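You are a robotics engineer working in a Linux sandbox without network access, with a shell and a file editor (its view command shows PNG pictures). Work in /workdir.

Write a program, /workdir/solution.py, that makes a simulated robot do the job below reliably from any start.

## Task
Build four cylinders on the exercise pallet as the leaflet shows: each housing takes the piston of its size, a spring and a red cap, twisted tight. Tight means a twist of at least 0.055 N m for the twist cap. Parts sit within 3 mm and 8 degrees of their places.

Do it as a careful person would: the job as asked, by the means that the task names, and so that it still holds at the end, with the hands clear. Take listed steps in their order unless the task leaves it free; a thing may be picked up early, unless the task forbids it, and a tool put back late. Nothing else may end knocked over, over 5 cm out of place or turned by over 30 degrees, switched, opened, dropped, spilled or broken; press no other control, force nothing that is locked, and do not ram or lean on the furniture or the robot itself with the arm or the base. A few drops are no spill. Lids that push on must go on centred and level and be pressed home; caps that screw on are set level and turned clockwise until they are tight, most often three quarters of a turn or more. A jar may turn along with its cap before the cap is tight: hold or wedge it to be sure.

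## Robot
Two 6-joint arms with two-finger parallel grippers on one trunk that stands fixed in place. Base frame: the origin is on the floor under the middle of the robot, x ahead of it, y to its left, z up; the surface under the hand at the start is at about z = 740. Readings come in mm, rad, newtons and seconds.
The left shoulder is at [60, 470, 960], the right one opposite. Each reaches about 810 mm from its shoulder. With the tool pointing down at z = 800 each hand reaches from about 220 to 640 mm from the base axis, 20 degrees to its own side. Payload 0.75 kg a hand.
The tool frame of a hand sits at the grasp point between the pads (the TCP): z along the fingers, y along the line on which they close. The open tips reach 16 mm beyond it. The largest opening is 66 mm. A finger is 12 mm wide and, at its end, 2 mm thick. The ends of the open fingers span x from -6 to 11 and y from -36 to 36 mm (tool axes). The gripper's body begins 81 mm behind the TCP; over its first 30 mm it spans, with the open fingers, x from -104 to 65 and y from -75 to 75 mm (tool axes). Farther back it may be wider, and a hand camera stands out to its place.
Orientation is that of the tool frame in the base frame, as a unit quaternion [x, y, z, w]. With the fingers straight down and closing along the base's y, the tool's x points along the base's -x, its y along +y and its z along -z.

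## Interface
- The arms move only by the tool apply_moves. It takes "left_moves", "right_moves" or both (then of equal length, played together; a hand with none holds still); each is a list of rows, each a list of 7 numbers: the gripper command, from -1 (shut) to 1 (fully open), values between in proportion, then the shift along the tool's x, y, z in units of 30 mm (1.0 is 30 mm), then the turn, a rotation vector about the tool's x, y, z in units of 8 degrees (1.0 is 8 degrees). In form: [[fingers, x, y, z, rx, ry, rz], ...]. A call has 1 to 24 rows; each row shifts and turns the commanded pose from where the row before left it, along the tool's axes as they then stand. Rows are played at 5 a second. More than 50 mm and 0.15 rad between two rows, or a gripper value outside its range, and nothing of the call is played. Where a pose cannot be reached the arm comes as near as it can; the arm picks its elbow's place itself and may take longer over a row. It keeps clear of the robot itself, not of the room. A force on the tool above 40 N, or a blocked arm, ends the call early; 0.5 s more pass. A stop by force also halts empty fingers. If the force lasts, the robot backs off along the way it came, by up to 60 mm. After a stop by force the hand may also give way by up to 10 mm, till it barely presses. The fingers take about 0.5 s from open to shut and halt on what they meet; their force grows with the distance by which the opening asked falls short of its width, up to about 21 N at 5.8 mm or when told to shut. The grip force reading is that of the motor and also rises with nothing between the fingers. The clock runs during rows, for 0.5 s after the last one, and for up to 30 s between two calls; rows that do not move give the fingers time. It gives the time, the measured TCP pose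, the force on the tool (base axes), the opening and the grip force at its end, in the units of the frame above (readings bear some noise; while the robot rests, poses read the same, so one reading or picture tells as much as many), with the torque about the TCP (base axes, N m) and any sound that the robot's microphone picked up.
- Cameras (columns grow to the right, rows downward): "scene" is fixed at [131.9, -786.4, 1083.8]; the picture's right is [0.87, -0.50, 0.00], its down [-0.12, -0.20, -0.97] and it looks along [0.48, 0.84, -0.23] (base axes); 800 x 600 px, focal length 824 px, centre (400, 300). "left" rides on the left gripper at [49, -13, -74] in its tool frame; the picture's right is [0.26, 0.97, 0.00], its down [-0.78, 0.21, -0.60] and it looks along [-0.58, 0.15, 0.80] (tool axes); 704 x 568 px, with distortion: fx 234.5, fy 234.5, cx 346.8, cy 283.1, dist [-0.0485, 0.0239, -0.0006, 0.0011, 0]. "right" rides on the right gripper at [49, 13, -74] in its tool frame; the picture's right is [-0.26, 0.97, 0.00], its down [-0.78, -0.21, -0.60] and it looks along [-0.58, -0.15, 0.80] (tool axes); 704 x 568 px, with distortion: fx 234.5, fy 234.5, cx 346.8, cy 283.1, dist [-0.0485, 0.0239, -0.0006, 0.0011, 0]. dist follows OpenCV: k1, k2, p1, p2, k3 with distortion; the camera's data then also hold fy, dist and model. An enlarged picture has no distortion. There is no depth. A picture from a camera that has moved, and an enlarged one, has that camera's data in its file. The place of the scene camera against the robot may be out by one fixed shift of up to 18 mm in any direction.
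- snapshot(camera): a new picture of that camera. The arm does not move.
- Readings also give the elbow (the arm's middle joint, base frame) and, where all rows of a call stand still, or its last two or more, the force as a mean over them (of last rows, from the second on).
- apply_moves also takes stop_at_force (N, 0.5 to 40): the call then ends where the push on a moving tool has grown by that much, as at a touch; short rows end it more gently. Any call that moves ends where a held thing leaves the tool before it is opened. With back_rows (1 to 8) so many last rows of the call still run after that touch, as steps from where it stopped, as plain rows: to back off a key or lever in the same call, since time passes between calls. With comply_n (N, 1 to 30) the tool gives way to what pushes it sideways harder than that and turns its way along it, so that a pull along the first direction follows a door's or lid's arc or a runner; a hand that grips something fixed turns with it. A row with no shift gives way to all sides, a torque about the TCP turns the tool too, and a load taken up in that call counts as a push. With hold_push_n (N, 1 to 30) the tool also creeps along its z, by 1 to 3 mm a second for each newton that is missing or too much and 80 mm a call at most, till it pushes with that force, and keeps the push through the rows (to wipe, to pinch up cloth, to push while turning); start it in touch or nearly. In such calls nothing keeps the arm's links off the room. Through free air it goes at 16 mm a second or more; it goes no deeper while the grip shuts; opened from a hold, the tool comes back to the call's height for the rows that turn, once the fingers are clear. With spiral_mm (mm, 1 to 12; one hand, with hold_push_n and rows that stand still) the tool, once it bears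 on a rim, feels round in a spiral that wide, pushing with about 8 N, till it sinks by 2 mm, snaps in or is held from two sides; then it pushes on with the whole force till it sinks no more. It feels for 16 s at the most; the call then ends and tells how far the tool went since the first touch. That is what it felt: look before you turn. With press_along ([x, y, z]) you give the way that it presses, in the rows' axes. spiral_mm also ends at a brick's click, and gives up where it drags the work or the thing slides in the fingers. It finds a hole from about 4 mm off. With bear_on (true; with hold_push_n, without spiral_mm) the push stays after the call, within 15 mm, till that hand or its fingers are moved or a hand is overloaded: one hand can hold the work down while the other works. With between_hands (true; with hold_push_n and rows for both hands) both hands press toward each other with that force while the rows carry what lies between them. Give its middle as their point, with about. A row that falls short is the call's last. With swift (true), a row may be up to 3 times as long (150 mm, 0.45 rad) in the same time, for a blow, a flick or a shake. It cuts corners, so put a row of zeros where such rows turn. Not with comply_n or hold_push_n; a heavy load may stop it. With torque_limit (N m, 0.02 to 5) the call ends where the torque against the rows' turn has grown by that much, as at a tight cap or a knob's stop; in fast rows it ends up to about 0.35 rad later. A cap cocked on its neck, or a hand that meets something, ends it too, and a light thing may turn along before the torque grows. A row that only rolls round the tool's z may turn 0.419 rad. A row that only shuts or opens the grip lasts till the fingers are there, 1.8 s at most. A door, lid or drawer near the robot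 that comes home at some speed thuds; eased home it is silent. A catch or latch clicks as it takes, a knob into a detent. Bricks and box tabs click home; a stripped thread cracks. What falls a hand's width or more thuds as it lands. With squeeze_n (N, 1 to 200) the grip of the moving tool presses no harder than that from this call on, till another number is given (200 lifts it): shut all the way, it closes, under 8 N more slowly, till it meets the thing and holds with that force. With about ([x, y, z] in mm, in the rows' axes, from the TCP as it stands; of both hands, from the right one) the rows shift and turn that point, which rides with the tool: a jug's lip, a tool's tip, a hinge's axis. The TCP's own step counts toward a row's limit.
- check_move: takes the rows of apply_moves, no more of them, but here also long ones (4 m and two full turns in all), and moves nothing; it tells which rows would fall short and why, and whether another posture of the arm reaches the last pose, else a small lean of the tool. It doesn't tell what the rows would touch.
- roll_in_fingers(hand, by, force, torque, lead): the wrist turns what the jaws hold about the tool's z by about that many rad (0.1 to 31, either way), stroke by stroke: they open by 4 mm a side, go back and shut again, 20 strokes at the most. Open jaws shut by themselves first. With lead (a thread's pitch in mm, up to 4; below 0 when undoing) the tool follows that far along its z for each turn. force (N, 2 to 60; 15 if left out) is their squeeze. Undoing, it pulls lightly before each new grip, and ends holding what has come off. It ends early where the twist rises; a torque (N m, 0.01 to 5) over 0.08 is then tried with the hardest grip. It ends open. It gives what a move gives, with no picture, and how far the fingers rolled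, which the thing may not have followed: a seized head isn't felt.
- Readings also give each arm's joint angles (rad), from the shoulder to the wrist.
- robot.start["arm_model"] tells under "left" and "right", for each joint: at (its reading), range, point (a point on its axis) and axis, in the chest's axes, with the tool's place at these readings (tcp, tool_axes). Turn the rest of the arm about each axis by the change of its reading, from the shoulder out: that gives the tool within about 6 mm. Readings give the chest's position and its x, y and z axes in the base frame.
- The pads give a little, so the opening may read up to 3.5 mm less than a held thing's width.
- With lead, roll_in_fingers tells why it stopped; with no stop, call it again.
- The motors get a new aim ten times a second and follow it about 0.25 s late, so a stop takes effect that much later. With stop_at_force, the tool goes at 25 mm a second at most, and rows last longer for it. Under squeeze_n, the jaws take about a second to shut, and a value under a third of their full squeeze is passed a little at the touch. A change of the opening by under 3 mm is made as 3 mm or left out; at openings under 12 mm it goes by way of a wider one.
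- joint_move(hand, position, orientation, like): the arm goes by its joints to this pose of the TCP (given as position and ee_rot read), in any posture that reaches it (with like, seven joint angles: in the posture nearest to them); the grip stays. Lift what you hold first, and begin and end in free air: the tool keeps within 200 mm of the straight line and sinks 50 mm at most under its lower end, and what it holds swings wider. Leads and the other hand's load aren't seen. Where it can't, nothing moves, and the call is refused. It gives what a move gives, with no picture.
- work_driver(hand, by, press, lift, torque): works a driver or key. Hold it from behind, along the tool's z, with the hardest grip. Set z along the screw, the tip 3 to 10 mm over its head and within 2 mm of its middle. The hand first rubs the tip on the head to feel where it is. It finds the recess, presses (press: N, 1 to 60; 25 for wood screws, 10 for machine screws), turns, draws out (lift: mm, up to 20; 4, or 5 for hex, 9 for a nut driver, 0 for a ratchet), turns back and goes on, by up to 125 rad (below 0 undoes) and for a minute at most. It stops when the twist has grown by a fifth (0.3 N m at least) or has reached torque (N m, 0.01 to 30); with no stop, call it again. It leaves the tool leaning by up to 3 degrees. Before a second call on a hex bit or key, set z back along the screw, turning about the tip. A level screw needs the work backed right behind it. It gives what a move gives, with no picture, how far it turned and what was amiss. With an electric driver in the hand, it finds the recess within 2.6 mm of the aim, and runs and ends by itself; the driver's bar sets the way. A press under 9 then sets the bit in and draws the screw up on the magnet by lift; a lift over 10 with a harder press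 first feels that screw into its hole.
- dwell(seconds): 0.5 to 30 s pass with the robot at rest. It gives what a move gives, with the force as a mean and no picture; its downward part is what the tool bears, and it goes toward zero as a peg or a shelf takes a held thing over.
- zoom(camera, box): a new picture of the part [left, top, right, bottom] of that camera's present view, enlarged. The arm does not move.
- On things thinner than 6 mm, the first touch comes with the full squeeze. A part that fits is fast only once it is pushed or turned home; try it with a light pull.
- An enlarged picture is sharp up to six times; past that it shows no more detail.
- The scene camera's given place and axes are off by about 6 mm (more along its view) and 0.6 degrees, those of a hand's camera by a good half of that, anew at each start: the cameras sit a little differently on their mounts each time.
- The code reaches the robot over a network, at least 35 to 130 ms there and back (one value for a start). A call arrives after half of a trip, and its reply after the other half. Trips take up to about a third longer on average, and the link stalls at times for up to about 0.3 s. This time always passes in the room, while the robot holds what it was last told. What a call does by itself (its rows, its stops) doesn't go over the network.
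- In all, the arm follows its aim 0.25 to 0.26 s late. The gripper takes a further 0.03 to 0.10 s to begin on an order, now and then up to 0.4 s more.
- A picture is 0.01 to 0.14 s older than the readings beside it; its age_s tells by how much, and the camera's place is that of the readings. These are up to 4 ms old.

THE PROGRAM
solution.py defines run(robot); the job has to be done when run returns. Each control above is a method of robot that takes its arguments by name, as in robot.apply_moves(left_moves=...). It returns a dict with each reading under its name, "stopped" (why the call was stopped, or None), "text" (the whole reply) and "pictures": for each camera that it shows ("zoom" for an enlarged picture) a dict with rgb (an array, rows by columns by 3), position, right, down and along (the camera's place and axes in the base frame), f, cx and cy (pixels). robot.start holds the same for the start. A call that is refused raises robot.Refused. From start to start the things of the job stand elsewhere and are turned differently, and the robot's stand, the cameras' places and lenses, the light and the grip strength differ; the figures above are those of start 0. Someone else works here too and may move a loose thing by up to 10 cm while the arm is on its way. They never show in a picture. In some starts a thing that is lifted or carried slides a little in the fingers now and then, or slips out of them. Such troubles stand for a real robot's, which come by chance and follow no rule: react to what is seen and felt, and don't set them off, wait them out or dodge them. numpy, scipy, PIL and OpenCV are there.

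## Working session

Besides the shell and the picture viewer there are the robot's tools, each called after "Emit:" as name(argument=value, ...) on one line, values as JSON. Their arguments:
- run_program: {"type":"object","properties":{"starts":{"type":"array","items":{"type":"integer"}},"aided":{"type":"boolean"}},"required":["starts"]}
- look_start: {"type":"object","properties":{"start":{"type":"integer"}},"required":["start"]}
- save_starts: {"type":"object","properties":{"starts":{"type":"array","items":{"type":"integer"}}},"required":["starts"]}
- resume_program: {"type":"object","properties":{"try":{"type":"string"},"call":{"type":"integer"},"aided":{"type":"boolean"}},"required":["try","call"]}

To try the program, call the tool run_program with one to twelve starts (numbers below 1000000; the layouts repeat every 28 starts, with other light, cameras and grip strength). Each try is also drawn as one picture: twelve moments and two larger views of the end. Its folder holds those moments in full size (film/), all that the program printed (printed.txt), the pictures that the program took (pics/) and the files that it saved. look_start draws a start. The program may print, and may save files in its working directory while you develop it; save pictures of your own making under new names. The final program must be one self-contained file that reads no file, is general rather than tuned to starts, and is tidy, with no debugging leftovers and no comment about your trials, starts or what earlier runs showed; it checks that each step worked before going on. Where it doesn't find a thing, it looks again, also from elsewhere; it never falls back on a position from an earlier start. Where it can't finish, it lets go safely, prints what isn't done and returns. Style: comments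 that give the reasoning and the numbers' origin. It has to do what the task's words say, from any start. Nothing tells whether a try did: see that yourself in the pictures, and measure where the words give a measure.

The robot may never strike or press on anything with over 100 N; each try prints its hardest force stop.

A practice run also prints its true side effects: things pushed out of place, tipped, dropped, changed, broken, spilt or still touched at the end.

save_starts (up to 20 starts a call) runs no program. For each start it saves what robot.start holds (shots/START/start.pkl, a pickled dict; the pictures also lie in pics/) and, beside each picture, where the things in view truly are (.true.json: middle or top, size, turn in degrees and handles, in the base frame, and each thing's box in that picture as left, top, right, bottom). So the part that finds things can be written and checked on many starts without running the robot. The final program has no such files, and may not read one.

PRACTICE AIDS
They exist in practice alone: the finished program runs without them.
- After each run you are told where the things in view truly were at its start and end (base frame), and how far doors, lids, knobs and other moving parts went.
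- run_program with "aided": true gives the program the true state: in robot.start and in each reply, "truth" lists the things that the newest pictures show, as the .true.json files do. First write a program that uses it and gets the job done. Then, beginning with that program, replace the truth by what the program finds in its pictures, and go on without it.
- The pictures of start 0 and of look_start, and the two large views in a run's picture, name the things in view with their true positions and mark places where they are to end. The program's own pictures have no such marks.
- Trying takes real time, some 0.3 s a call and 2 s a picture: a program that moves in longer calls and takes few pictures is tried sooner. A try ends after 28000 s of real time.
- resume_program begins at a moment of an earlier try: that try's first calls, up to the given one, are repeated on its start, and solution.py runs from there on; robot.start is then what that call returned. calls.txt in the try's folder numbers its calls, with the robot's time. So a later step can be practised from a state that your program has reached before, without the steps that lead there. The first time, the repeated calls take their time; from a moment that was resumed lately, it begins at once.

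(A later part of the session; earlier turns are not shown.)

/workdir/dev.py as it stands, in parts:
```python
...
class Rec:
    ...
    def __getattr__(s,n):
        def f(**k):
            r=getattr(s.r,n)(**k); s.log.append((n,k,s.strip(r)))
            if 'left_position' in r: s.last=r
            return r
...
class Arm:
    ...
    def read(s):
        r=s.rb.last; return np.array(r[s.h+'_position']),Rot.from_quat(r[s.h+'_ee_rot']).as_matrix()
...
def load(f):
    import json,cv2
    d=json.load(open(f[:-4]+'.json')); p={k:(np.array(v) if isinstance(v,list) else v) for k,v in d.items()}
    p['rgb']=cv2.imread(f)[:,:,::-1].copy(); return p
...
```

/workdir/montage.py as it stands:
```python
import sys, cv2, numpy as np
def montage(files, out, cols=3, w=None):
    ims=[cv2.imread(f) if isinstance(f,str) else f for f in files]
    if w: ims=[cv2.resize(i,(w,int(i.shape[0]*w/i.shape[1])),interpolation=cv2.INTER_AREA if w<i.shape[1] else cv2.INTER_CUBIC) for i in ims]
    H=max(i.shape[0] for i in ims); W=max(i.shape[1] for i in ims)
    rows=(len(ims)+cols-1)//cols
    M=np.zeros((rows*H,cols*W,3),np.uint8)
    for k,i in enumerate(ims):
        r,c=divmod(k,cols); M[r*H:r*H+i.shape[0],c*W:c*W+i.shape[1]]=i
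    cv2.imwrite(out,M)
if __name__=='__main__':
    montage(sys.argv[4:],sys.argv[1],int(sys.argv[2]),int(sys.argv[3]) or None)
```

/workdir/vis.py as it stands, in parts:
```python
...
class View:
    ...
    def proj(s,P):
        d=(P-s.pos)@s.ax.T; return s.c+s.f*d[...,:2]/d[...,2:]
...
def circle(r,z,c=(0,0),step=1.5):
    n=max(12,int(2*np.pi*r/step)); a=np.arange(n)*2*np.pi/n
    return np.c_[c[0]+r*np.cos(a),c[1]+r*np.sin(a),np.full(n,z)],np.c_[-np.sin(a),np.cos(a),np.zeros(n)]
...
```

View /workdir/v/a.png

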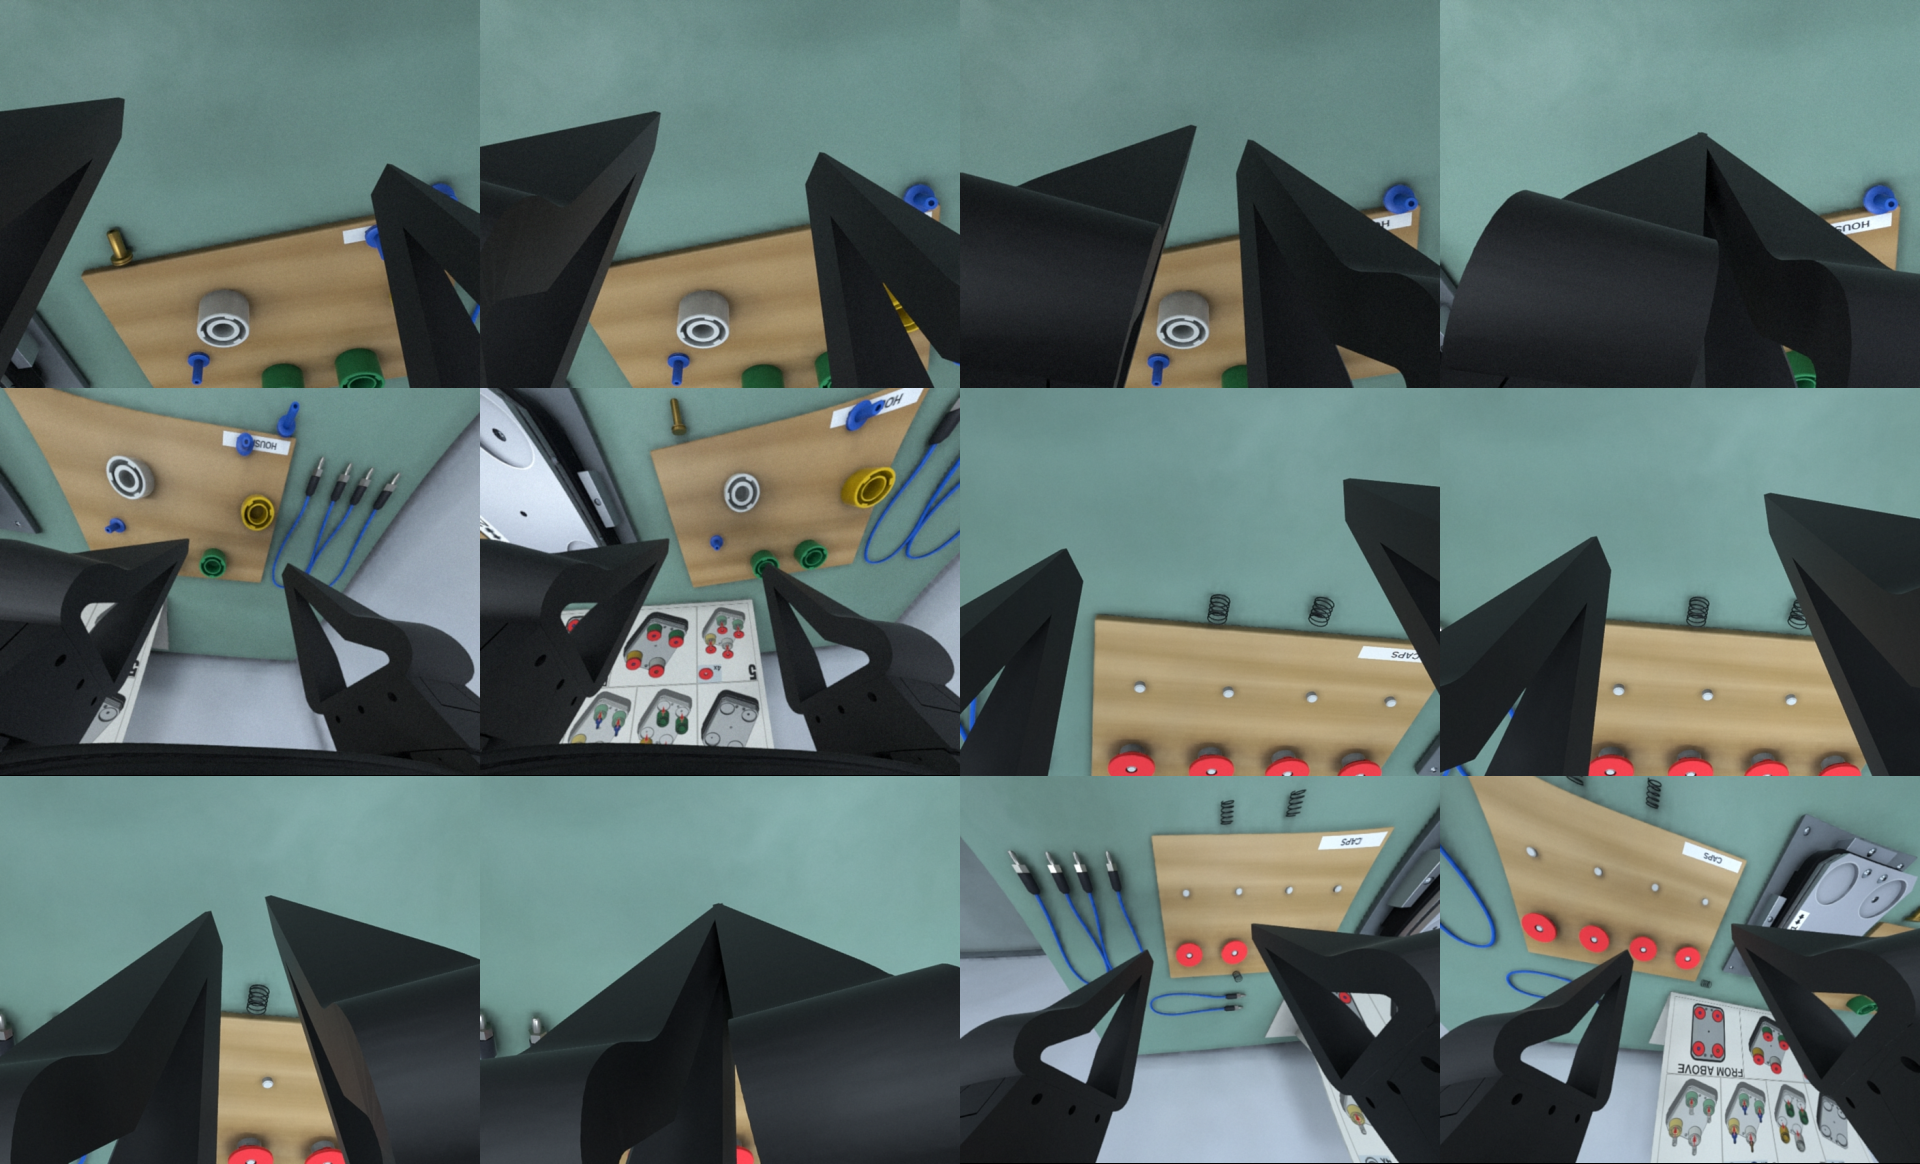

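```bash
cd /workdir; cat > t2.py <<'EOF'
import pickle,cv2,numpy as np
from vis import *
from scipy.optimize import least_squares
from scipy.spatial import ConvexHull
np.set_printoptions(precision=3,suppress=True,linewidth=160)
RUNS=['010_start2','010_start6','011_start7','011_start15','011_start45']
def verts(s,w,g,D=38):
    hw,ka,kb,ki,t0,ko,w0=g
    return np.array([[x,s*y,16-d] for d in(0,D) for x in(-hw-ka*d,hw+kb*d) for y in((w+w0)/2+ki*d,(w+w0)/2+t0+ko*d)])
obs=[]
for ri,r in enumerate(RUNS):
    for x in pickle.load(open(f'runs/{r}/data.pkl','rb')):
        if x['tag']!='finger' or x['w']<5: continue
        v=View(x['pic']); p,R=x['pose']; v.pos=R.T@(v.pos-p); v.ax=v.ax@R
        g=cv2.GaussianBlur(v.rgb.max(2).astype(np.float32),(0,0),.7); big=cv2.resize(g,None,fx=3,fy=3,interpolation=cv2.INTER_CUBIC)
        m=(big<88).astype(np.uint8); C=sorted(cv2.findContours(m,cv2.RETR_EXTERNAL,cv2.CHAIN_APPROX_NONE)[0],key=len)[-2:]
        U=(np.concatenate(C)[::4,0]+.5)/3-.5
        for s in(1,-1):
            tip=v.proj(np.array([2.5,s*x['w']/2,16])); k=(np.linalg.norm(U-tip,axis=1)<170)&(U>3).all(1)&(U[:,0]<700)
            obs.append((ri*2+(x['h']=='right'),v,s,x['w'],U[k]))
        if ri==0: print(x['h'],v.pos,v.ax.round(4).tolist())
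def res(x):
    out=[]
    for i,v,s,w,U in obs:
        o=x[7+3*i:10+3*i]; E=ConvexHull(v.proj(verts(s,w,x[:7])+o)).equations
        out.append((U@E[:,:2].T+E[:,2]).max(1))
    return np.concatenate(out)
x=np.r_[5,.3,.4,.1,1,.4,0,np.tile([2.5,0,0],10)]
for fs in(10,3,1,.5): x=least_squares(res,x,loss='cauchy',f_scale=fs,max_nfev=20).x; r=res(x); print(x[:7],np.mean(abs(r)<1))
print(x[7:].reshape(-1,3))
EOF
time python3 t2.py
```

```text
left [ 50.269 -11.635 -74.031] [[0.2551, 0.9669, 0.0018], [-0.7753, 0.2057, -0.5972], [-0.5778, 0.1509, 0.8022]]
left [ 50.18  -11.59  -74.029] [[0.2552, 0.9668, 0.0019], [-0.7751, 0.2058, -0.5974], [-0.5779, 0.1509, 0.802]]
left [ 50.377 -11.613 -73.922] [[0.2547, 0.967, 0.0009], [-0.7754, 0.2049, -0.5973], [-0.5778, 0.1515, 0.802]]
right [ 49.095  12.431 -75.012] [[-0.2567, 0.9666, 0.0009], [-0.7761, -0.2055, -0.5962], [-0.5761, -0.1537, 0.8028]]
right [ 49.02   12.544 -75.009] [[-0.2582, 0.9662, 0.0013], [-0.7754, -0.2063, -0.5968], [-0.5764, -0.1551, 0.8023]]
right [ 49.331  12.171 -75.116] [[-0.2569, 0.9665, 0.0017], [-0.7763, -0.2053, -0.5959], [-0.5756, -0.1544, 0.8031]]
[15.142 -0.691  0.211 -0.26   0.166  0.423  1.674] 0.08722054483156359
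[17.009 -0.8    0.203 -0.253 -0.718  0.459  2.908] 0.17908878108355666
[16.696 -0.788  0.202 -0.255 -0.947  0.468  2.984] 0.19896868745123317
[16.729 -0.796  0.199 -0.253 -1.102  0.479  2.962] 0.20310750754825796
[[ -4.164   1.166  -0.609]
 [-13.323  -2.591   3.215]
 [-10.577   3.072   4.388]
 [ -9.072   1.806  -0.065]
 [ -9.603  -2.976   1.589]
 [ -9.827  -3.486   0.09 ]
 [  0.298  -0.532  -4.829]
 [ -9.973   1.406   2.435]
 [ -1.5    -6.96   -8.25 ]
 [ -8.078   4.096  -4.513]]
real	0m18.509s
user	0m25.775s
sys	0m0.699s
```

```bash
cd /workdir; python3 - <<'EOF'
import re
s=open('t2.py').read()
s=s.replace("m=(big<88)","m=(big<(np.percentile(g,10)+np.percentile(g,75))/2)")
s=s.replace("<170)","<110)")
s=s[:s.index("x=np.r_[5")]+'''x=np.r_[5,.3,.4,.1,1,.4,0,np.tile([2.5,0,0],10)]
from montage import montage
def show(x):
  ims=[]
  for i,v,s,w,U in obs[:6]+obs[12:14]:
    im=v.rgb[:,:,::-1].copy(); V=v.proj(verts(s,w,x[:7])+x[7+3*i:10+3*i]); cv2.polylines(im,[V[ConvexHull(V).vertices].astype(np.int32)],1,(255,0,255))
    for u in U: im[int(u[1]),int(u[0])]=(0,255,255)
    ims.append(cv2.getRectSubPix(im,(360,360),tuple(map(float,V[0]))))
  montage(ims,'v/a.png',4)
show(x)
'''
open('t2.py','w').write(s)
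EOF
python3 t2.py >/dev/null
```

```text
(no output)
```

View /workdir/v/a.png

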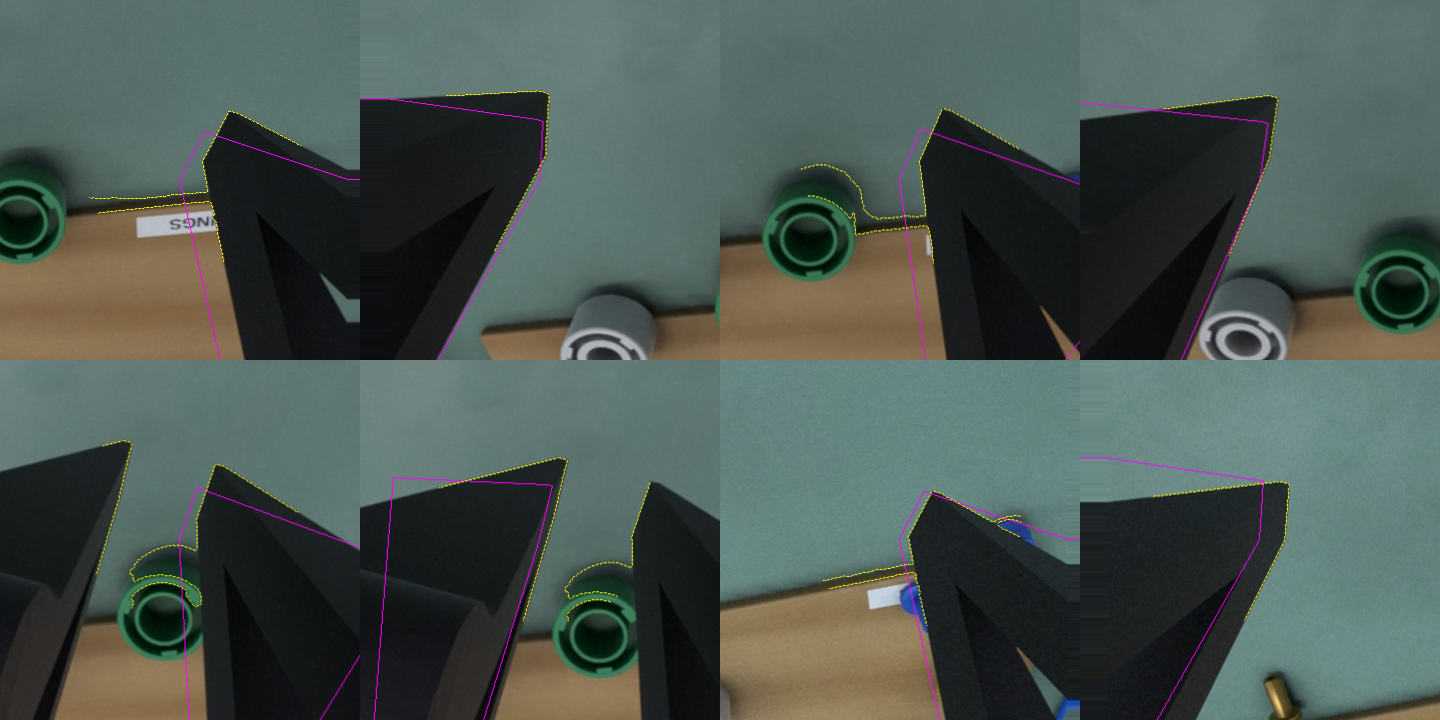

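```bash
cd /workdir; python3 - <<'EOF'
s=open('t2.py').read()
s=s.replace("show(x)\n","",0)
s=s[:s.rindex("show(x)")]+'''
x[:7]=[5.5,.3,.3,.1,1,.4,0]
for fs in(5,2): x[7:]=least_squares(lambda o:res(np.r_[x[:7],o]),x[7:],loss='cauchy',f_scale=fs,max_nfev=15).x
for fs in(2,1,.5): x=least_squares(res,x,loss='cauchy',f_scale=fs,max_nfev=20).x; r=res(x); print(x[:7],np.mean(abs(r)<1))
print(x[7:].reshape(-1,3)); show(x)
'''
s=s.replace("            obs.append(","            k&=np.linalg.norm(U-tip,axis=1)<np.linalg.norm(U-v.proj(np.array([2.5,-s*x['w']/2,16])),axis=1)\n            if x['w']>20: obs.append(").replace("obs[12:14]","obs[8:10]").replace("<110)","<160)")
open('t2.py','w').write(s)
EOF
python3 t2.py | tail -13
```

```text
[5.124 0.329 0.193 0.09  1.533 0.461 0.321] 0.5149824343872701
[5.062 0.339 0.193 0.092 1.533 0.463 0.297] 0.5282771922573535
[5.042 0.343 0.193 0.093 1.535 0.463 0.28 ] 0.5295171178618172
[[ 7.778  1.188 -1.852]
 [-1.942 -2.975  3.833]
 [ 1.16   3.2    4.166]
 [ 2.541  1.731  0.142]
 [ 2.087 -3.13   1.341]
 [ 1.861 -3.677  0.104]
 [12.127 -0.432 -5.193]
 [ 1.817  1.471  1.813]
 [ 7.102 -5.714  0.623]
 [ 3.656  3.98  -4.822]]
```

View /workdir/v/a.png

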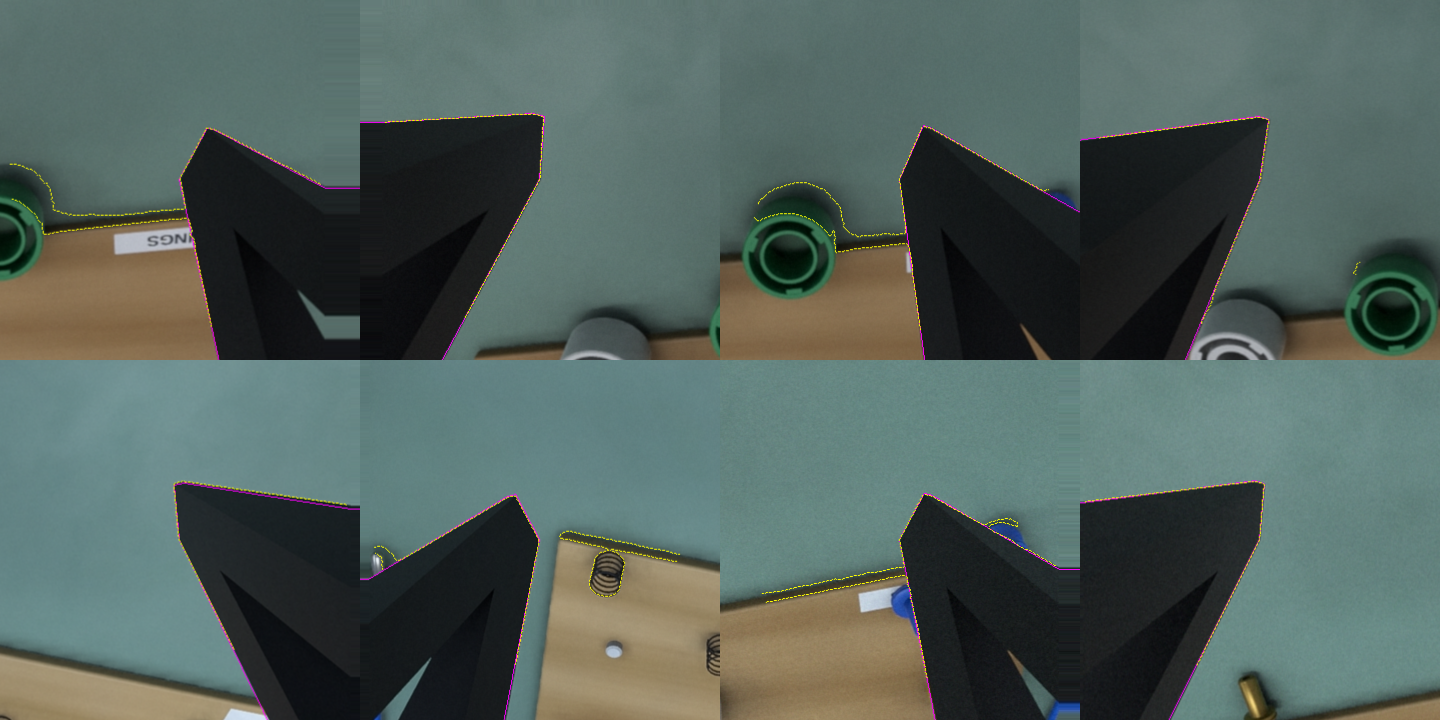

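```bash
cd /workdir; mkdir -p src; cat > src/a_base.py <<'EOF'
import itertools

import cv2
import numpy as np
from numpy.lib.stride_tricks import sliding_window_view
from scipy.spatial import ConvexHull
from scipy.spatial.transform import Rotation

# ---------------------------------------------------------------- geometry

UP = np.array([0.0, 0.0, 1.0])
DEG = np.pi / 180
norm = np.linalg.norm


def unit(v):
    v = np.asarray(v, float)
    return v / np.maximum(norm(v, axis=-1, keepdims=True), 1e-12)


def rot(v):
    """The rotation matrix of a rotation vector."""
    return cv2.Rodrigues(np.asarray(v, float))[0]


def rotvec(R):
    return Rotation.from_matrix(R).as_rotvec()


def angle(a, b):
    return np.arccos(np.clip(unit(a) @ unit(b), -1, 1))


def swing(a, b):
    """The least rotation that takes direction a to direction b."""
    return rot(unit(np.cross(a, b)) * angle(a, b))


def pose(R=np.eye(3), p=(0, 0, 0)):
    T = np.eye(4)
    T[:3, :3], T[:3, 3] = R, p
    return T


def inv(T):
    return pose(T[:3, :3].T, -T[:3, :3].T @ T[:3, 3])


def apply(T, P):
    return np.asarray(P, float) @ T[:3, :3].T + T[:3, 3]


def shifted(T, d):
    return pose(T[:3, :3], T[:3, 3] + d)


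def turned(T, R, about):
    return pose(R @ T[:3, :3], about + R @ (T[:3, 3] - about))


def level(az):
    return np.array([np.cos(az), np.sin(az), 0.0])
EOF
cat > src/b_vision.py <<'EOF'
from a_base import *  # DEV
# ---------------------------------------------------------------- shapes
# A shape tells which of its edges a camera sees: points, tangents, and for
# each the direction in which the picture gets brighter (zero if unknown).


def ring(r, z, bright=0, centre=(0, 0), step=1.5):
    n = max(12, int(2 * np.pi * r / step))
    a = np.arange(n) * 2 * np.pi / n
    out = np.c_[np.cos(a), np.sin(a), np.zeros(n)]
    return np.c_[r * out + [*centre, z], np.cross(UP, out), bright * out]


def stroke(a, b, bright=(0, 0, 0), step=1.5):
    a, b = np.asarray(a, float), np.asarray(b, float)
    n = max(2, int(norm(b - a) / step))
    t = (np.arange(n)[:, None] + 0.5) / n
    return np.c_[a + t * (b - a), np.tile([*unit(b - a), *bright], (n, 1))]


class Turned:
    """A part of revolution, z up from its foot. Blocks are (r0, r1, z0, z1),
    rims (r, z, +1 if brighter outside), walls (r, z0, z1)."""
    freedom = 5

    def __init__(self, blocks, rims, walls, step):
        self.walls, self.step = walls, step
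        self.rims = np.concatenate([ring(*r, step=step) for r in rims])
        self.radius = max(b[1] for b in blocks)
        self.height = max(b[3] for b in blocks)
        solid = np.zeros((300, 240), np.uint8)  # 0.1 mm cells, z from -2
        for r0, r1, z0, z1 in blocks:
            solid[round(z0 * 10) + 20:round(z1 * 10) + 21, round(r0 * 10):round(r1 * 10) + 1] = 1
        self.solid = cv2.erode(solid, np.ones((5, 5), np.uint8))

    def hides(self, P, eye):
        d = unit(eye - P)
        mid = (([0, 0, self.height / 2] - P) * d).sum(1)
        reach = np.hypot(self.radius, self.height / 2)
        t = np.maximum(mid[:, None] + np.arange(-reach, reach, 0.7), 0.5)
        X = P[:, None] + d[:, None] * t[..., None]
        i = np.clip(X[..., 2] * 10 + 20.5, 0, 299).astype(int)
        j = np.minimum(np.hypot(X[..., 0], X[..., 1]) * 10 + 0.5, 239).astype(int)
        return self.solid[i, j].any(1)

    def edges(self, eye):
        E = [self.rims]
        for (r, z0, z1), s in itertools.product(self.walls, (1, -1)):
            a = np.arctan2(eye[1], eye[0]) + s * np.arccos(min(1, r / np.hypot(*eye[:2])))
            E.append(stroke(r * level(a) + z0 * UP, r * level(a) + z1 * UP, step=self.step))
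        E = np.concatenate(E)
        return E[~self.hides(E[:, :3], eye)]


class Convex:
    """A convex solid, darker than what lies behind it."""

    def __init__(self, corners):
        self.corners = np.array(corners, float)
        self.faces = ConvexHull(self.corners).equations

    def hides(self, P, eye, margin=0.6):
        a = P @ self.faces[:, :3].T + self.faces[:, 3] - margin
        b = self.faces[:, :3] @ eye + self.faces[:, 3] - margin
        t = a / np.where(a == b, 1e-9, a - b)
        enter = np.where(a > 0, t, 0).max(1)
        leave = np.where(b > 0, t, 1).min(1)
        return (enter < leave) & ~((a > 0) & (b > 0)).any(1)


def finger_corners(side, width, length):
    """The hand's frame has the tool's axes and its origin midway between the
    fingertips. A fingertip is 10 x 1.5 mm; the slopes of its four faces were
    measured in the hand cameras' pictures."""
    return [[x, side * (width / 2 + y), -d] for d in (0, length)
            for x in (-5.05 - 0.343 * d, 5.05 + 0.193 * d)
            for y in (0.14 + 0.093 * d, 1.68 + 0.463 * d)]


class Fingers:
    freedom = 3

    def __init__(self, width):
        self.width = width
        self.solids = []
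        for s in (1, -1):
            self.solids.append(Convex(finger_corners(s, width, 60)))
            self.solids.append(Convex([[x, s * (width / 2 + y), z] for x, z in
                                       ((-22, -46), (14, -46), (-32, -62), (25, -58), (-32, -100), (25, -100))
                                       for y in (4, 28)]))

    def hides(self, P, eye):
        return np.any([c.hides(P, eye) for c in self.solids], 0)

    def edges(self, eye):
        E = []
        for s in (1, -1):
            C = np.array(finger_corners(s, self.width, 25))
            ray = C - eye
            side = np.cross(ray.mean(0), [0, 1, 0])
            flat = np.c_[ray[:, 1], ray @ unit(side)] / (ray @ unit(ray.mean(0)))[:, None]
            hull = ConvexHull(flat).vertices
            for i, j in zip(hull, np.roll(hull, 1)):
                if min(i, j) < 4:  # corners 4 to 7 are only where the model ends
                    out = unit(np.cross(ray[i], ray[j]))
                    E.append(stroke(C[i], C[j], out * np.sign(out @ (C[i] - C.mean(0))), 0.8))
        return np.concatenate(E)


class Coil:
    """The spring: black wire, so both of its outlines are dark inside."""
    freedom = 6

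    def __init__(self, mean_radius=6.5, wire=0.5, height=17.0, turns=5.5, dead=0.5, lead=1.0, sense=1):
        self.radius, self.height, self.wire = mean_radius + wire, height, wire
        u = np.linspace(0, turns, int(turns * 30))
        z = np.interp(u, [0, dead, turns - dead, turns], [wire, wire + lead * dead, height - wire - lead * dead, height - wire])
        a = sense * 2 * np.pi * u
        self.line = np.c_[mean_radius * np.cos(a), mean_radius * np.sin(a), z]
        self.along = unit(np.gradient(self.line, axis=0))

    def hides(self, P, eye):
        return np.zeros(len(P), bool)

    def edges(self, eye):
        out = unit(np.cross(self.along, self.line - eye))
        return np.concatenate([np.c_[self.line + s * self.wire * out, self.along, s * out] for s in (1, -1)])


# ---------------------------------------------------------------- pictures


class View:
    """A picture, with its camera's pose (right, down, along as x, y, z)."""

    def __init__(self, picture, camera):
        self.rgb, self.camera = picture["rgb"], camera
        self.f = picture["f"]
        self.centre = np.array([picture["cx"], picture["cy"]]) - 0.5
        if np.any(picture.get("dist", 0)):
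            K = np.array([[self.f, 0, self.centre[0]], [0, picture["fy"], self.centre[1]], [0, 0, 1]])
            flat = K.copy()
            flat[1, 1] = self.f
            self.rgb = cv2.undistort(self.rgb, K, np.array(picture["dist"]), None, flat)
        # The square root evens out the grain between dark and bright parts.
        self.root = np.sqrt(self.rgb.astype(np.float32) + 8)
        self.smooth = cv2.GaussianBlur(self.root, (0, 0), 0.8)
        self.covers = []  # (shape, pose) of things that may stand in the way
        self.maps = {}

    @property
    def eye(self):
        return self.camera[:3, 3]

    def pixel(self, P):
        d = (P - self.eye) @ self.camera[:3, :3]
        return self.centre + self.f * d[..., :2] / np.maximum(d[..., 2:], 1.0)

    def ray(self, uv):
        xy = (np.asarray(uv, float) - self.centre) / self.f
        return np.concatenate([xy, np.ones_like(xy[..., :1])], -1) @ self.camera[:3, :3].T

    def depth(self, p):
        return (p - self.eye) @ self.camera[:3, 2]

    def sample(self, image, uv):
        uv = uv.astype(np.float32)
        return cv2.remap(image, uv[..., 0], uv[..., 1], cv2.INTER_LINEAR, borderMode=cv2.BORDER_REPLICATE)

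    def shows(self, P):
        uv = self.pixel(P)
        seen = (uv > 3).all(1) & (uv < np.array(self.rgb.shape[1::-1]) - 4).all(1) & (self.depth(P) > 15)
        for shape, T in self.covers:
            if seen.any():
                back = inv(T)
                seen[seen] = ~shape.hides(apply(back, P[seen]), apply(back, self.eye))
        return seen

    def outline(self, shape, T, every=1):
        """The visible edges: points, pixels, normals and signs of contrast."""
        E = shape.edges(apply(inv(T), self.eye))[::every]
        P = apply(T, E[:, :3])
        seen = self.shows(P)
        E, P = E[seen], P[seen]
        uv = self.pixel(P)
        t = unit(self.pixel(P + 0.05 * E[:, 3:6] @ T[:3, :3].T) - uv)
        n = np.c_[-t[:, 1], t[:, 0]]
        sign = np.sign(((self.pixel(P + 0.05 * E[:, 6:] @ T[:3, :3].T) - uv) * n).sum(1))
        return P, uv, n, sign

    def edge_maps(self, scale, pad):
        """How well an edge fits at each pixel of the shrunk picture: 16
        directions of rising brightness, then 8 of any change of colour."""
        if (scale, pad) not in self.maps:
            im = cv2.resize(self.root, None, fx=scale, fy=scale, interpolation=cv2.INTER_AREA)
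            im = cv2.GaussianBlur(im, (0, 0), 0.6)
            gx, gy = (cv2.Sobel(im, cv2.CV_32F, *k, scale=0.125) for k in ((1, 0), (0, 1)))
            whole = (gx ** 2 + gy ** 2).mean(2) + 1e-6
            maps = []
            for k in range(24):
                g = gx * np.cos(k * np.pi / 8) + gy * np.sin(k * np.pi / 8)
                g = np.maximum(g.mean(2), 0) ** 2 if k < 16 else (g ** 2).mean(2)
                m = (255 * g / (g + 0.04) * (g / whole) ** 3).astype(np.uint8)
                m = cv2.blur(cv2.dilate(m, np.ones((2, 2), np.uint8), anchor=(0, 0)), (2, 2))
                maps.append(np.pad(m, pad))
            self.maps[scale, pad] = np.array(maps)
        return self.maps[scale, pad]

    def search(self, shape, guesses, reach, grain, keep=6):
        """Slide each guessed pose over the picture by up to reach mm, in steps
        of about grain mm; the best (score, pose) pairs."""
        per_mm = self.f / max(self.depth(guesses[0][:3, 3]), 30)
        scale = min(1.0, round(1 / (grain * per_mm), 2))
        r = int(reach * per_mm * scale) + 1
        windows = sliding_window_view(self.edge_maps(scale, r + 1), (2 * r + 1,) * 2, (1, 2))
        found = []
        for T in guesses:
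            P, uv, n, sign = self.outline(shape, T, 2)
            if len(P) < 15:
                continue
            way = np.round(np.arctan2(n[:, 1], n[:, 0]) / (np.pi / 8)).astype(int)
            way = np.where(sign == 0, 16 + way % 8, (way + 8 * (sign < 0)) % 16)
            u, v = np.round((uv + 0.5) * scale + 0.5).astype(int).T
            score = windows[way, v, u].sum(0, dtype=np.uint32)
            dv, du = np.unravel_index(score.argmax(), score.shape)
            mid = P.mean(0)
            now, then = self.ray(self.pixel(mid)), self.ray(self.pixel(mid) + np.array([du - r, dv - r]) / scale)
            found.append((score.max() / 255 / (len(P) + 10), shifted(T, (then - now) * self.depth(mid))))
        return sorted(found, key=lambda f: -f[0])[:keep]

    def refine(self, shape, T, spans=(8, 5, 3, 2), freedom=None):
        """Pull the shape's edges onto the picture's, looking ever fewer pixels
        to each side. Gives the share of its edges that were found, and the pose."""
        free = freedom or shape.freedom
        score = 0.0
        for span in spans:
            P, uv, n, sign = self.outline(shape, T)
            if len(P) < 15:
                return 0.0, T
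            o = np.arange(-1.5 * span - 1, 1.5 * span + 1.1, 0.5)
            line = uv[:, None] + n[:, None] * o[:, None]
            along = np.c_[n[:, 1], -n[:, 0]][:, None]
            profile = sum(self.sample(self.smooth, line + k * along) for k in (-1.5, 0, 1.5)) / 3
            step = profile[:, 2:] - profile[:, :-2]
            g = np.where(sign[:, None] == 0, np.sqrt((step ** 2).mean(2)), sign[:, None] * step.mean(2))
            before, here, after = g[:, :-2], g[:, 1:-1], g[:, 2:]
            peak = np.maximum(here - 0.04, 0) ** 2 * (here > before) * (here >= after)
            strength = peak / (peak + 0.1 ** 2)
            place = o[2:-2] + np.clip(0.25 * (before - after) / np.minimum(before - 2 * here + after, -1e-6), -0.25, 0.25)
            J = np.stack([((self.pixel(P + 0.01 * d) - uv) * n).sum(1) * 100 for d in np.eye(3)], 1)
            mid = P.mean(0)
            J = np.c_[J, np.cross(P - mid, J) @ T[:3, :3]][:, :free]
            if free == 5:  # a part of revolution must tip about a point of its axis
                mid = T[:3, 3] + T[:3, 2] * ((mid - T[:3, 3]) @ T[:3, 2])
                J[:, 3:] = (np.cross(P - mid, J[:, :3]) @ T[:3, :3])[:, :2]
            x, rows = np.zeros(free), np.arange(len(P))
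            for _ in range(6):
                miss = place - (J @ x)[:, None]
                weight = strength * np.exp(-0.5 * (miss / (0.55 * span)) ** 2)
                best = weight.argmax(1)
                w, miss = weight[rows, best], miss[rows, best]
                x += np.linalg.solve((J.T * w) @ J + np.diag([0.05] * 3 + [10.0] * 3)[:free, :free], (J.T * w) @ miss)
            T = shifted(turned(T, rot(T[:3, :3] @ np.r_[x[3:], np.zeros(6 - free)]), mid), x[:3])
            score = w.sum() / (len(w) + 10)
            self.last = P, uv, n, miss, w  # DEV
        return score, T

    def find(self, shape, guesses, reach, grain, keep=6, freedom=None):
        rough = [self.refine(shape, T, (10, 7, 4), freedom) for _, T in self.search(shape, guesses, reach, grain, keep)]
        fine = [self.refine(shape, T, (4, 3, 2), freedom) for _, T in sorted(rough, key=lambda f: -f[0])[:3]]
        return max(fine, key=lambda f: f[0], default=(0.0, guesses[0]))

    def at_depths(self, guesses, mid, steps):
        """The guesses moved along the line of sight by these many mm."""
        return [shifted(T, d * unit(apply(T, mid) - self.eye)) for T in guesses for d in steps]
EOF
cat > vt.py <<'EOF'
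import sys; sys.path.insert(0,'/workdir/src')
import pickle,time
from b_vision import *
from montage import montage
np.set_printoptions(precision=2,suppress=True,linewidth=170)
RUNS=['010_start2','010_start6','011_start7','011_start15','011_start45']
TIP=pose(p=(2.5,0,16))
def cam_of(pic): return pose(Rotation.from_matrix(np.c_[pic['right'],pic['down'],pic['along']]).as_matrix(),pic['position'])
def draw(v,shape,T,im=None,col=(255,0,255),s=1):
    im=cv2.resize(v.rgb[:,:,::-1],None,fx=s,fy=s,interpolation=cv2.INTER_CUBIC) if im is None else im
    for u in (v.outline(shape,T)[1]+.5)*s-.5: cv2.circle(im,tuple(np.round(u*16).astype(int)),16,col,-1,cv2.LINE_AA,4)
    return im
def crop(v,shape,T,size=400,mm=60,label=''):
    c=apply(T,[0,0,getattr(shape,'height',0)/2]); s=size/(mm*v.f/v.depth(c)); im=draw(v,shape,T,s=s); u=v.pixel(c)*s
    im=cv2.getRectSubPix(im,(size,size),(float(np.clip(u[0],0,im.shape[1]-1)),float(np.clip(u[1],0,im.shape[0]-1)))); cv2.putText(im,label,(3,16),0,.5,(255,255,255),1,cv2.LINE_AA); return im
def views(run,tag,off):
    for x in pickle.load(open(f'/workdir/runs/{run}/data.pkl','rb')):
        if x['tag']==tag:
            H=pose(x['pose'][1],x['pose'][0])@TIP
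            v=View(x['pic'],shifted(cam_of(x['pic']),-H[:3,:3]@off.get((run,x['h']),np.zeros(3)))); v.H=H
            if tag!='finger': v.covers=[(Fingers(x['w']),H)]
            yield x,v
EOF
cat > t3.py <<'EOF'
from vt import *
off={};ims=[]
for r in RUNS:
    for x,v in views(r,'finger',{}):
        if x['w']<30: continue
        t=time.time(); F=Fingers(x['w'])
        sc,T=v.find(F,v.at_depths([v.H],[0,0,0],np.arange(-12,13,2)),15,.4)
        o=apply(inv(v.H),T[:3,3]); sc6,T6=v.refine(F,T,(4,3,2),6)
        print(r,x['h'],x['w'],'%.2f'%sc,o,'%.2f'%sc6,apply(inv(v.H),T6[:3,3]),rotvec(v.H[:3,:3].T@T6[:3,:3])/DEG,'%.2fs'%(time.time()-t))
        if x['w']>60: off[r,x['h']]=o
pickle.dump(off,open('off.pkl','wb'))
for x,v in list(views(RUNS[1],'finger',off))[:6:2]+list(views(RUNS[3],'finger',off))[2::4]:
    U=np.stack(np.meshgrid(np.arange(0,704,8),np.arange(0,568,8)),-1).reshape(-1,2); P=v.eye+v.ray(U)*200
    v.covers=[(Fingers(x['w']),v.H)]; im=v.rgb[:,:,::-1].copy()
    for u in U[~v.shows(P)]: cv2.circle(im,tuple(u),1,(255,0,255),-1)
    ims.append(im)
montage(ims,'v/a.png',3,520)
EOF
python3 t3.py
```

```text
010_start2 left 66.0 0.89 [ 5.35  1.2  -1.82] 0.92 [ 5.34  1.14 -1.76] [-0.11 -0.01 -0.16] 0.10s
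010_start2 left 40.0 0.91 [ 5.11  1.25 -1.48] 0.92 [ 5.07  1.22 -1.45] [-0.06 -0.11 -0.13] 0.10s
010_start2 right 66.0 0.70 [-4.35 -2.96  3.99] 0.93 [-4.37 -3.1   3.87] [ 0.23 -0.14 -0.23] 0.11s
010_start2 right 40.0 0.82 [-4.61 -3.06  4.15] 0.93 [-4.67 -3.18  4.19] [ 0.23 -0.17 -0.21] 0.10s
010_start6 left 65.9 0.90 [-1.32  3.19  4.16] 0.93 [-1.39  3.2   4.1 ] [ 0.22 -0.39  0.12] 0.11s
010_start6 left 40.0 0.91 [-1.5   3.3   4.63] 0.93 [-1.56  3.29  4.53] [ 0.25 -0.38  0.17] 0.10s
010_start6 right 65.9 0.75 [-0.03  1.74 -0.21] 0.93 [ 0.07  1.61 -0.18] [ 0.    0.17 -0.3 ] 0.10s
010_start6 right 40.0 0.85 [-0.02  1.68  0.45] 0.91 [0.06 1.6  0.39] [-0.19  0.16 -0.39] 0.10s
011_start7 left 66.1 0.88 [-0.43 -3.11  1.48] 0.90 [-0.47 -3.09  1.45] [ 0.26 -0.29  0.11] 0.10s
011_start7 left 39.9 0.88 [-0.42 -3.14  1.39] 0.90 [-0.43 -3.18  1.35] [ 0.31 -0.16  0.09] 0.10s
011_start7 right 66.1 0.91 [-0.69 -3.72  0.18] 0.92 [-0.61 -3.73  0.14] [-0.09  0.28 -0.06] 0.10s
011_start7 right 39.9 0.91 [-0.58 -3.72  0.23] 0.92 [-0.51 -3.75  0.19] [-0.06  0.17 -0.13] 0.10s
011_start15 left 66.1 0.69 [ 9.48 -0.43 -5.61] 0.89 [ 9.51 -0.57 -5.24] [ 0.21 -0.12 -0.27] 0.10s
011_start15 left 39.9 0.68 [ 9.86 -0.41 -5.65] 0.92 [ 9.83 -0.56 -5.44] [ 0.29 -0.28 -0.34] 0.10s
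011_start15 right 66.1 0.81 [-0.64  1.52  1.87] 0.93 [-0.59  1.4   1.8 ] [-0.16  0.03 -0.33] 0.10s
011_start15 right 39.9 0.87 [-0.57  1.14  1.71] 0.93 [-0.5   1.07  1.64] [-0.17  0.15 -0.37] 0.10s
011_start45 left 65.9 0.65 [ 4.69 -5.67  0.44] 0.85 [ 4.83 -5.48  0.83] [-0.08  0.    0.41] 0.10s
011_start45 left 40.0 0.65 [ 4.51 -5.64  1.63] 0.93 [ 4.53 -5.48  1.4 ] [-0.21 -0.05  0.42] 0.10s
011_start45 right 65.9 0.87 [ 1.44  4.27 -5.31] 0.92 [ 1.59  4.2  -5.4 ] [-0.46  0.46 -0.27] 0.10s
011_start45 right 40.0 0.85 [ 1.19  3.94 -4.99] 0.93 [ 1.32  4.01 -5.11] [-0.52  0.35 -0.15] 0.10s
```

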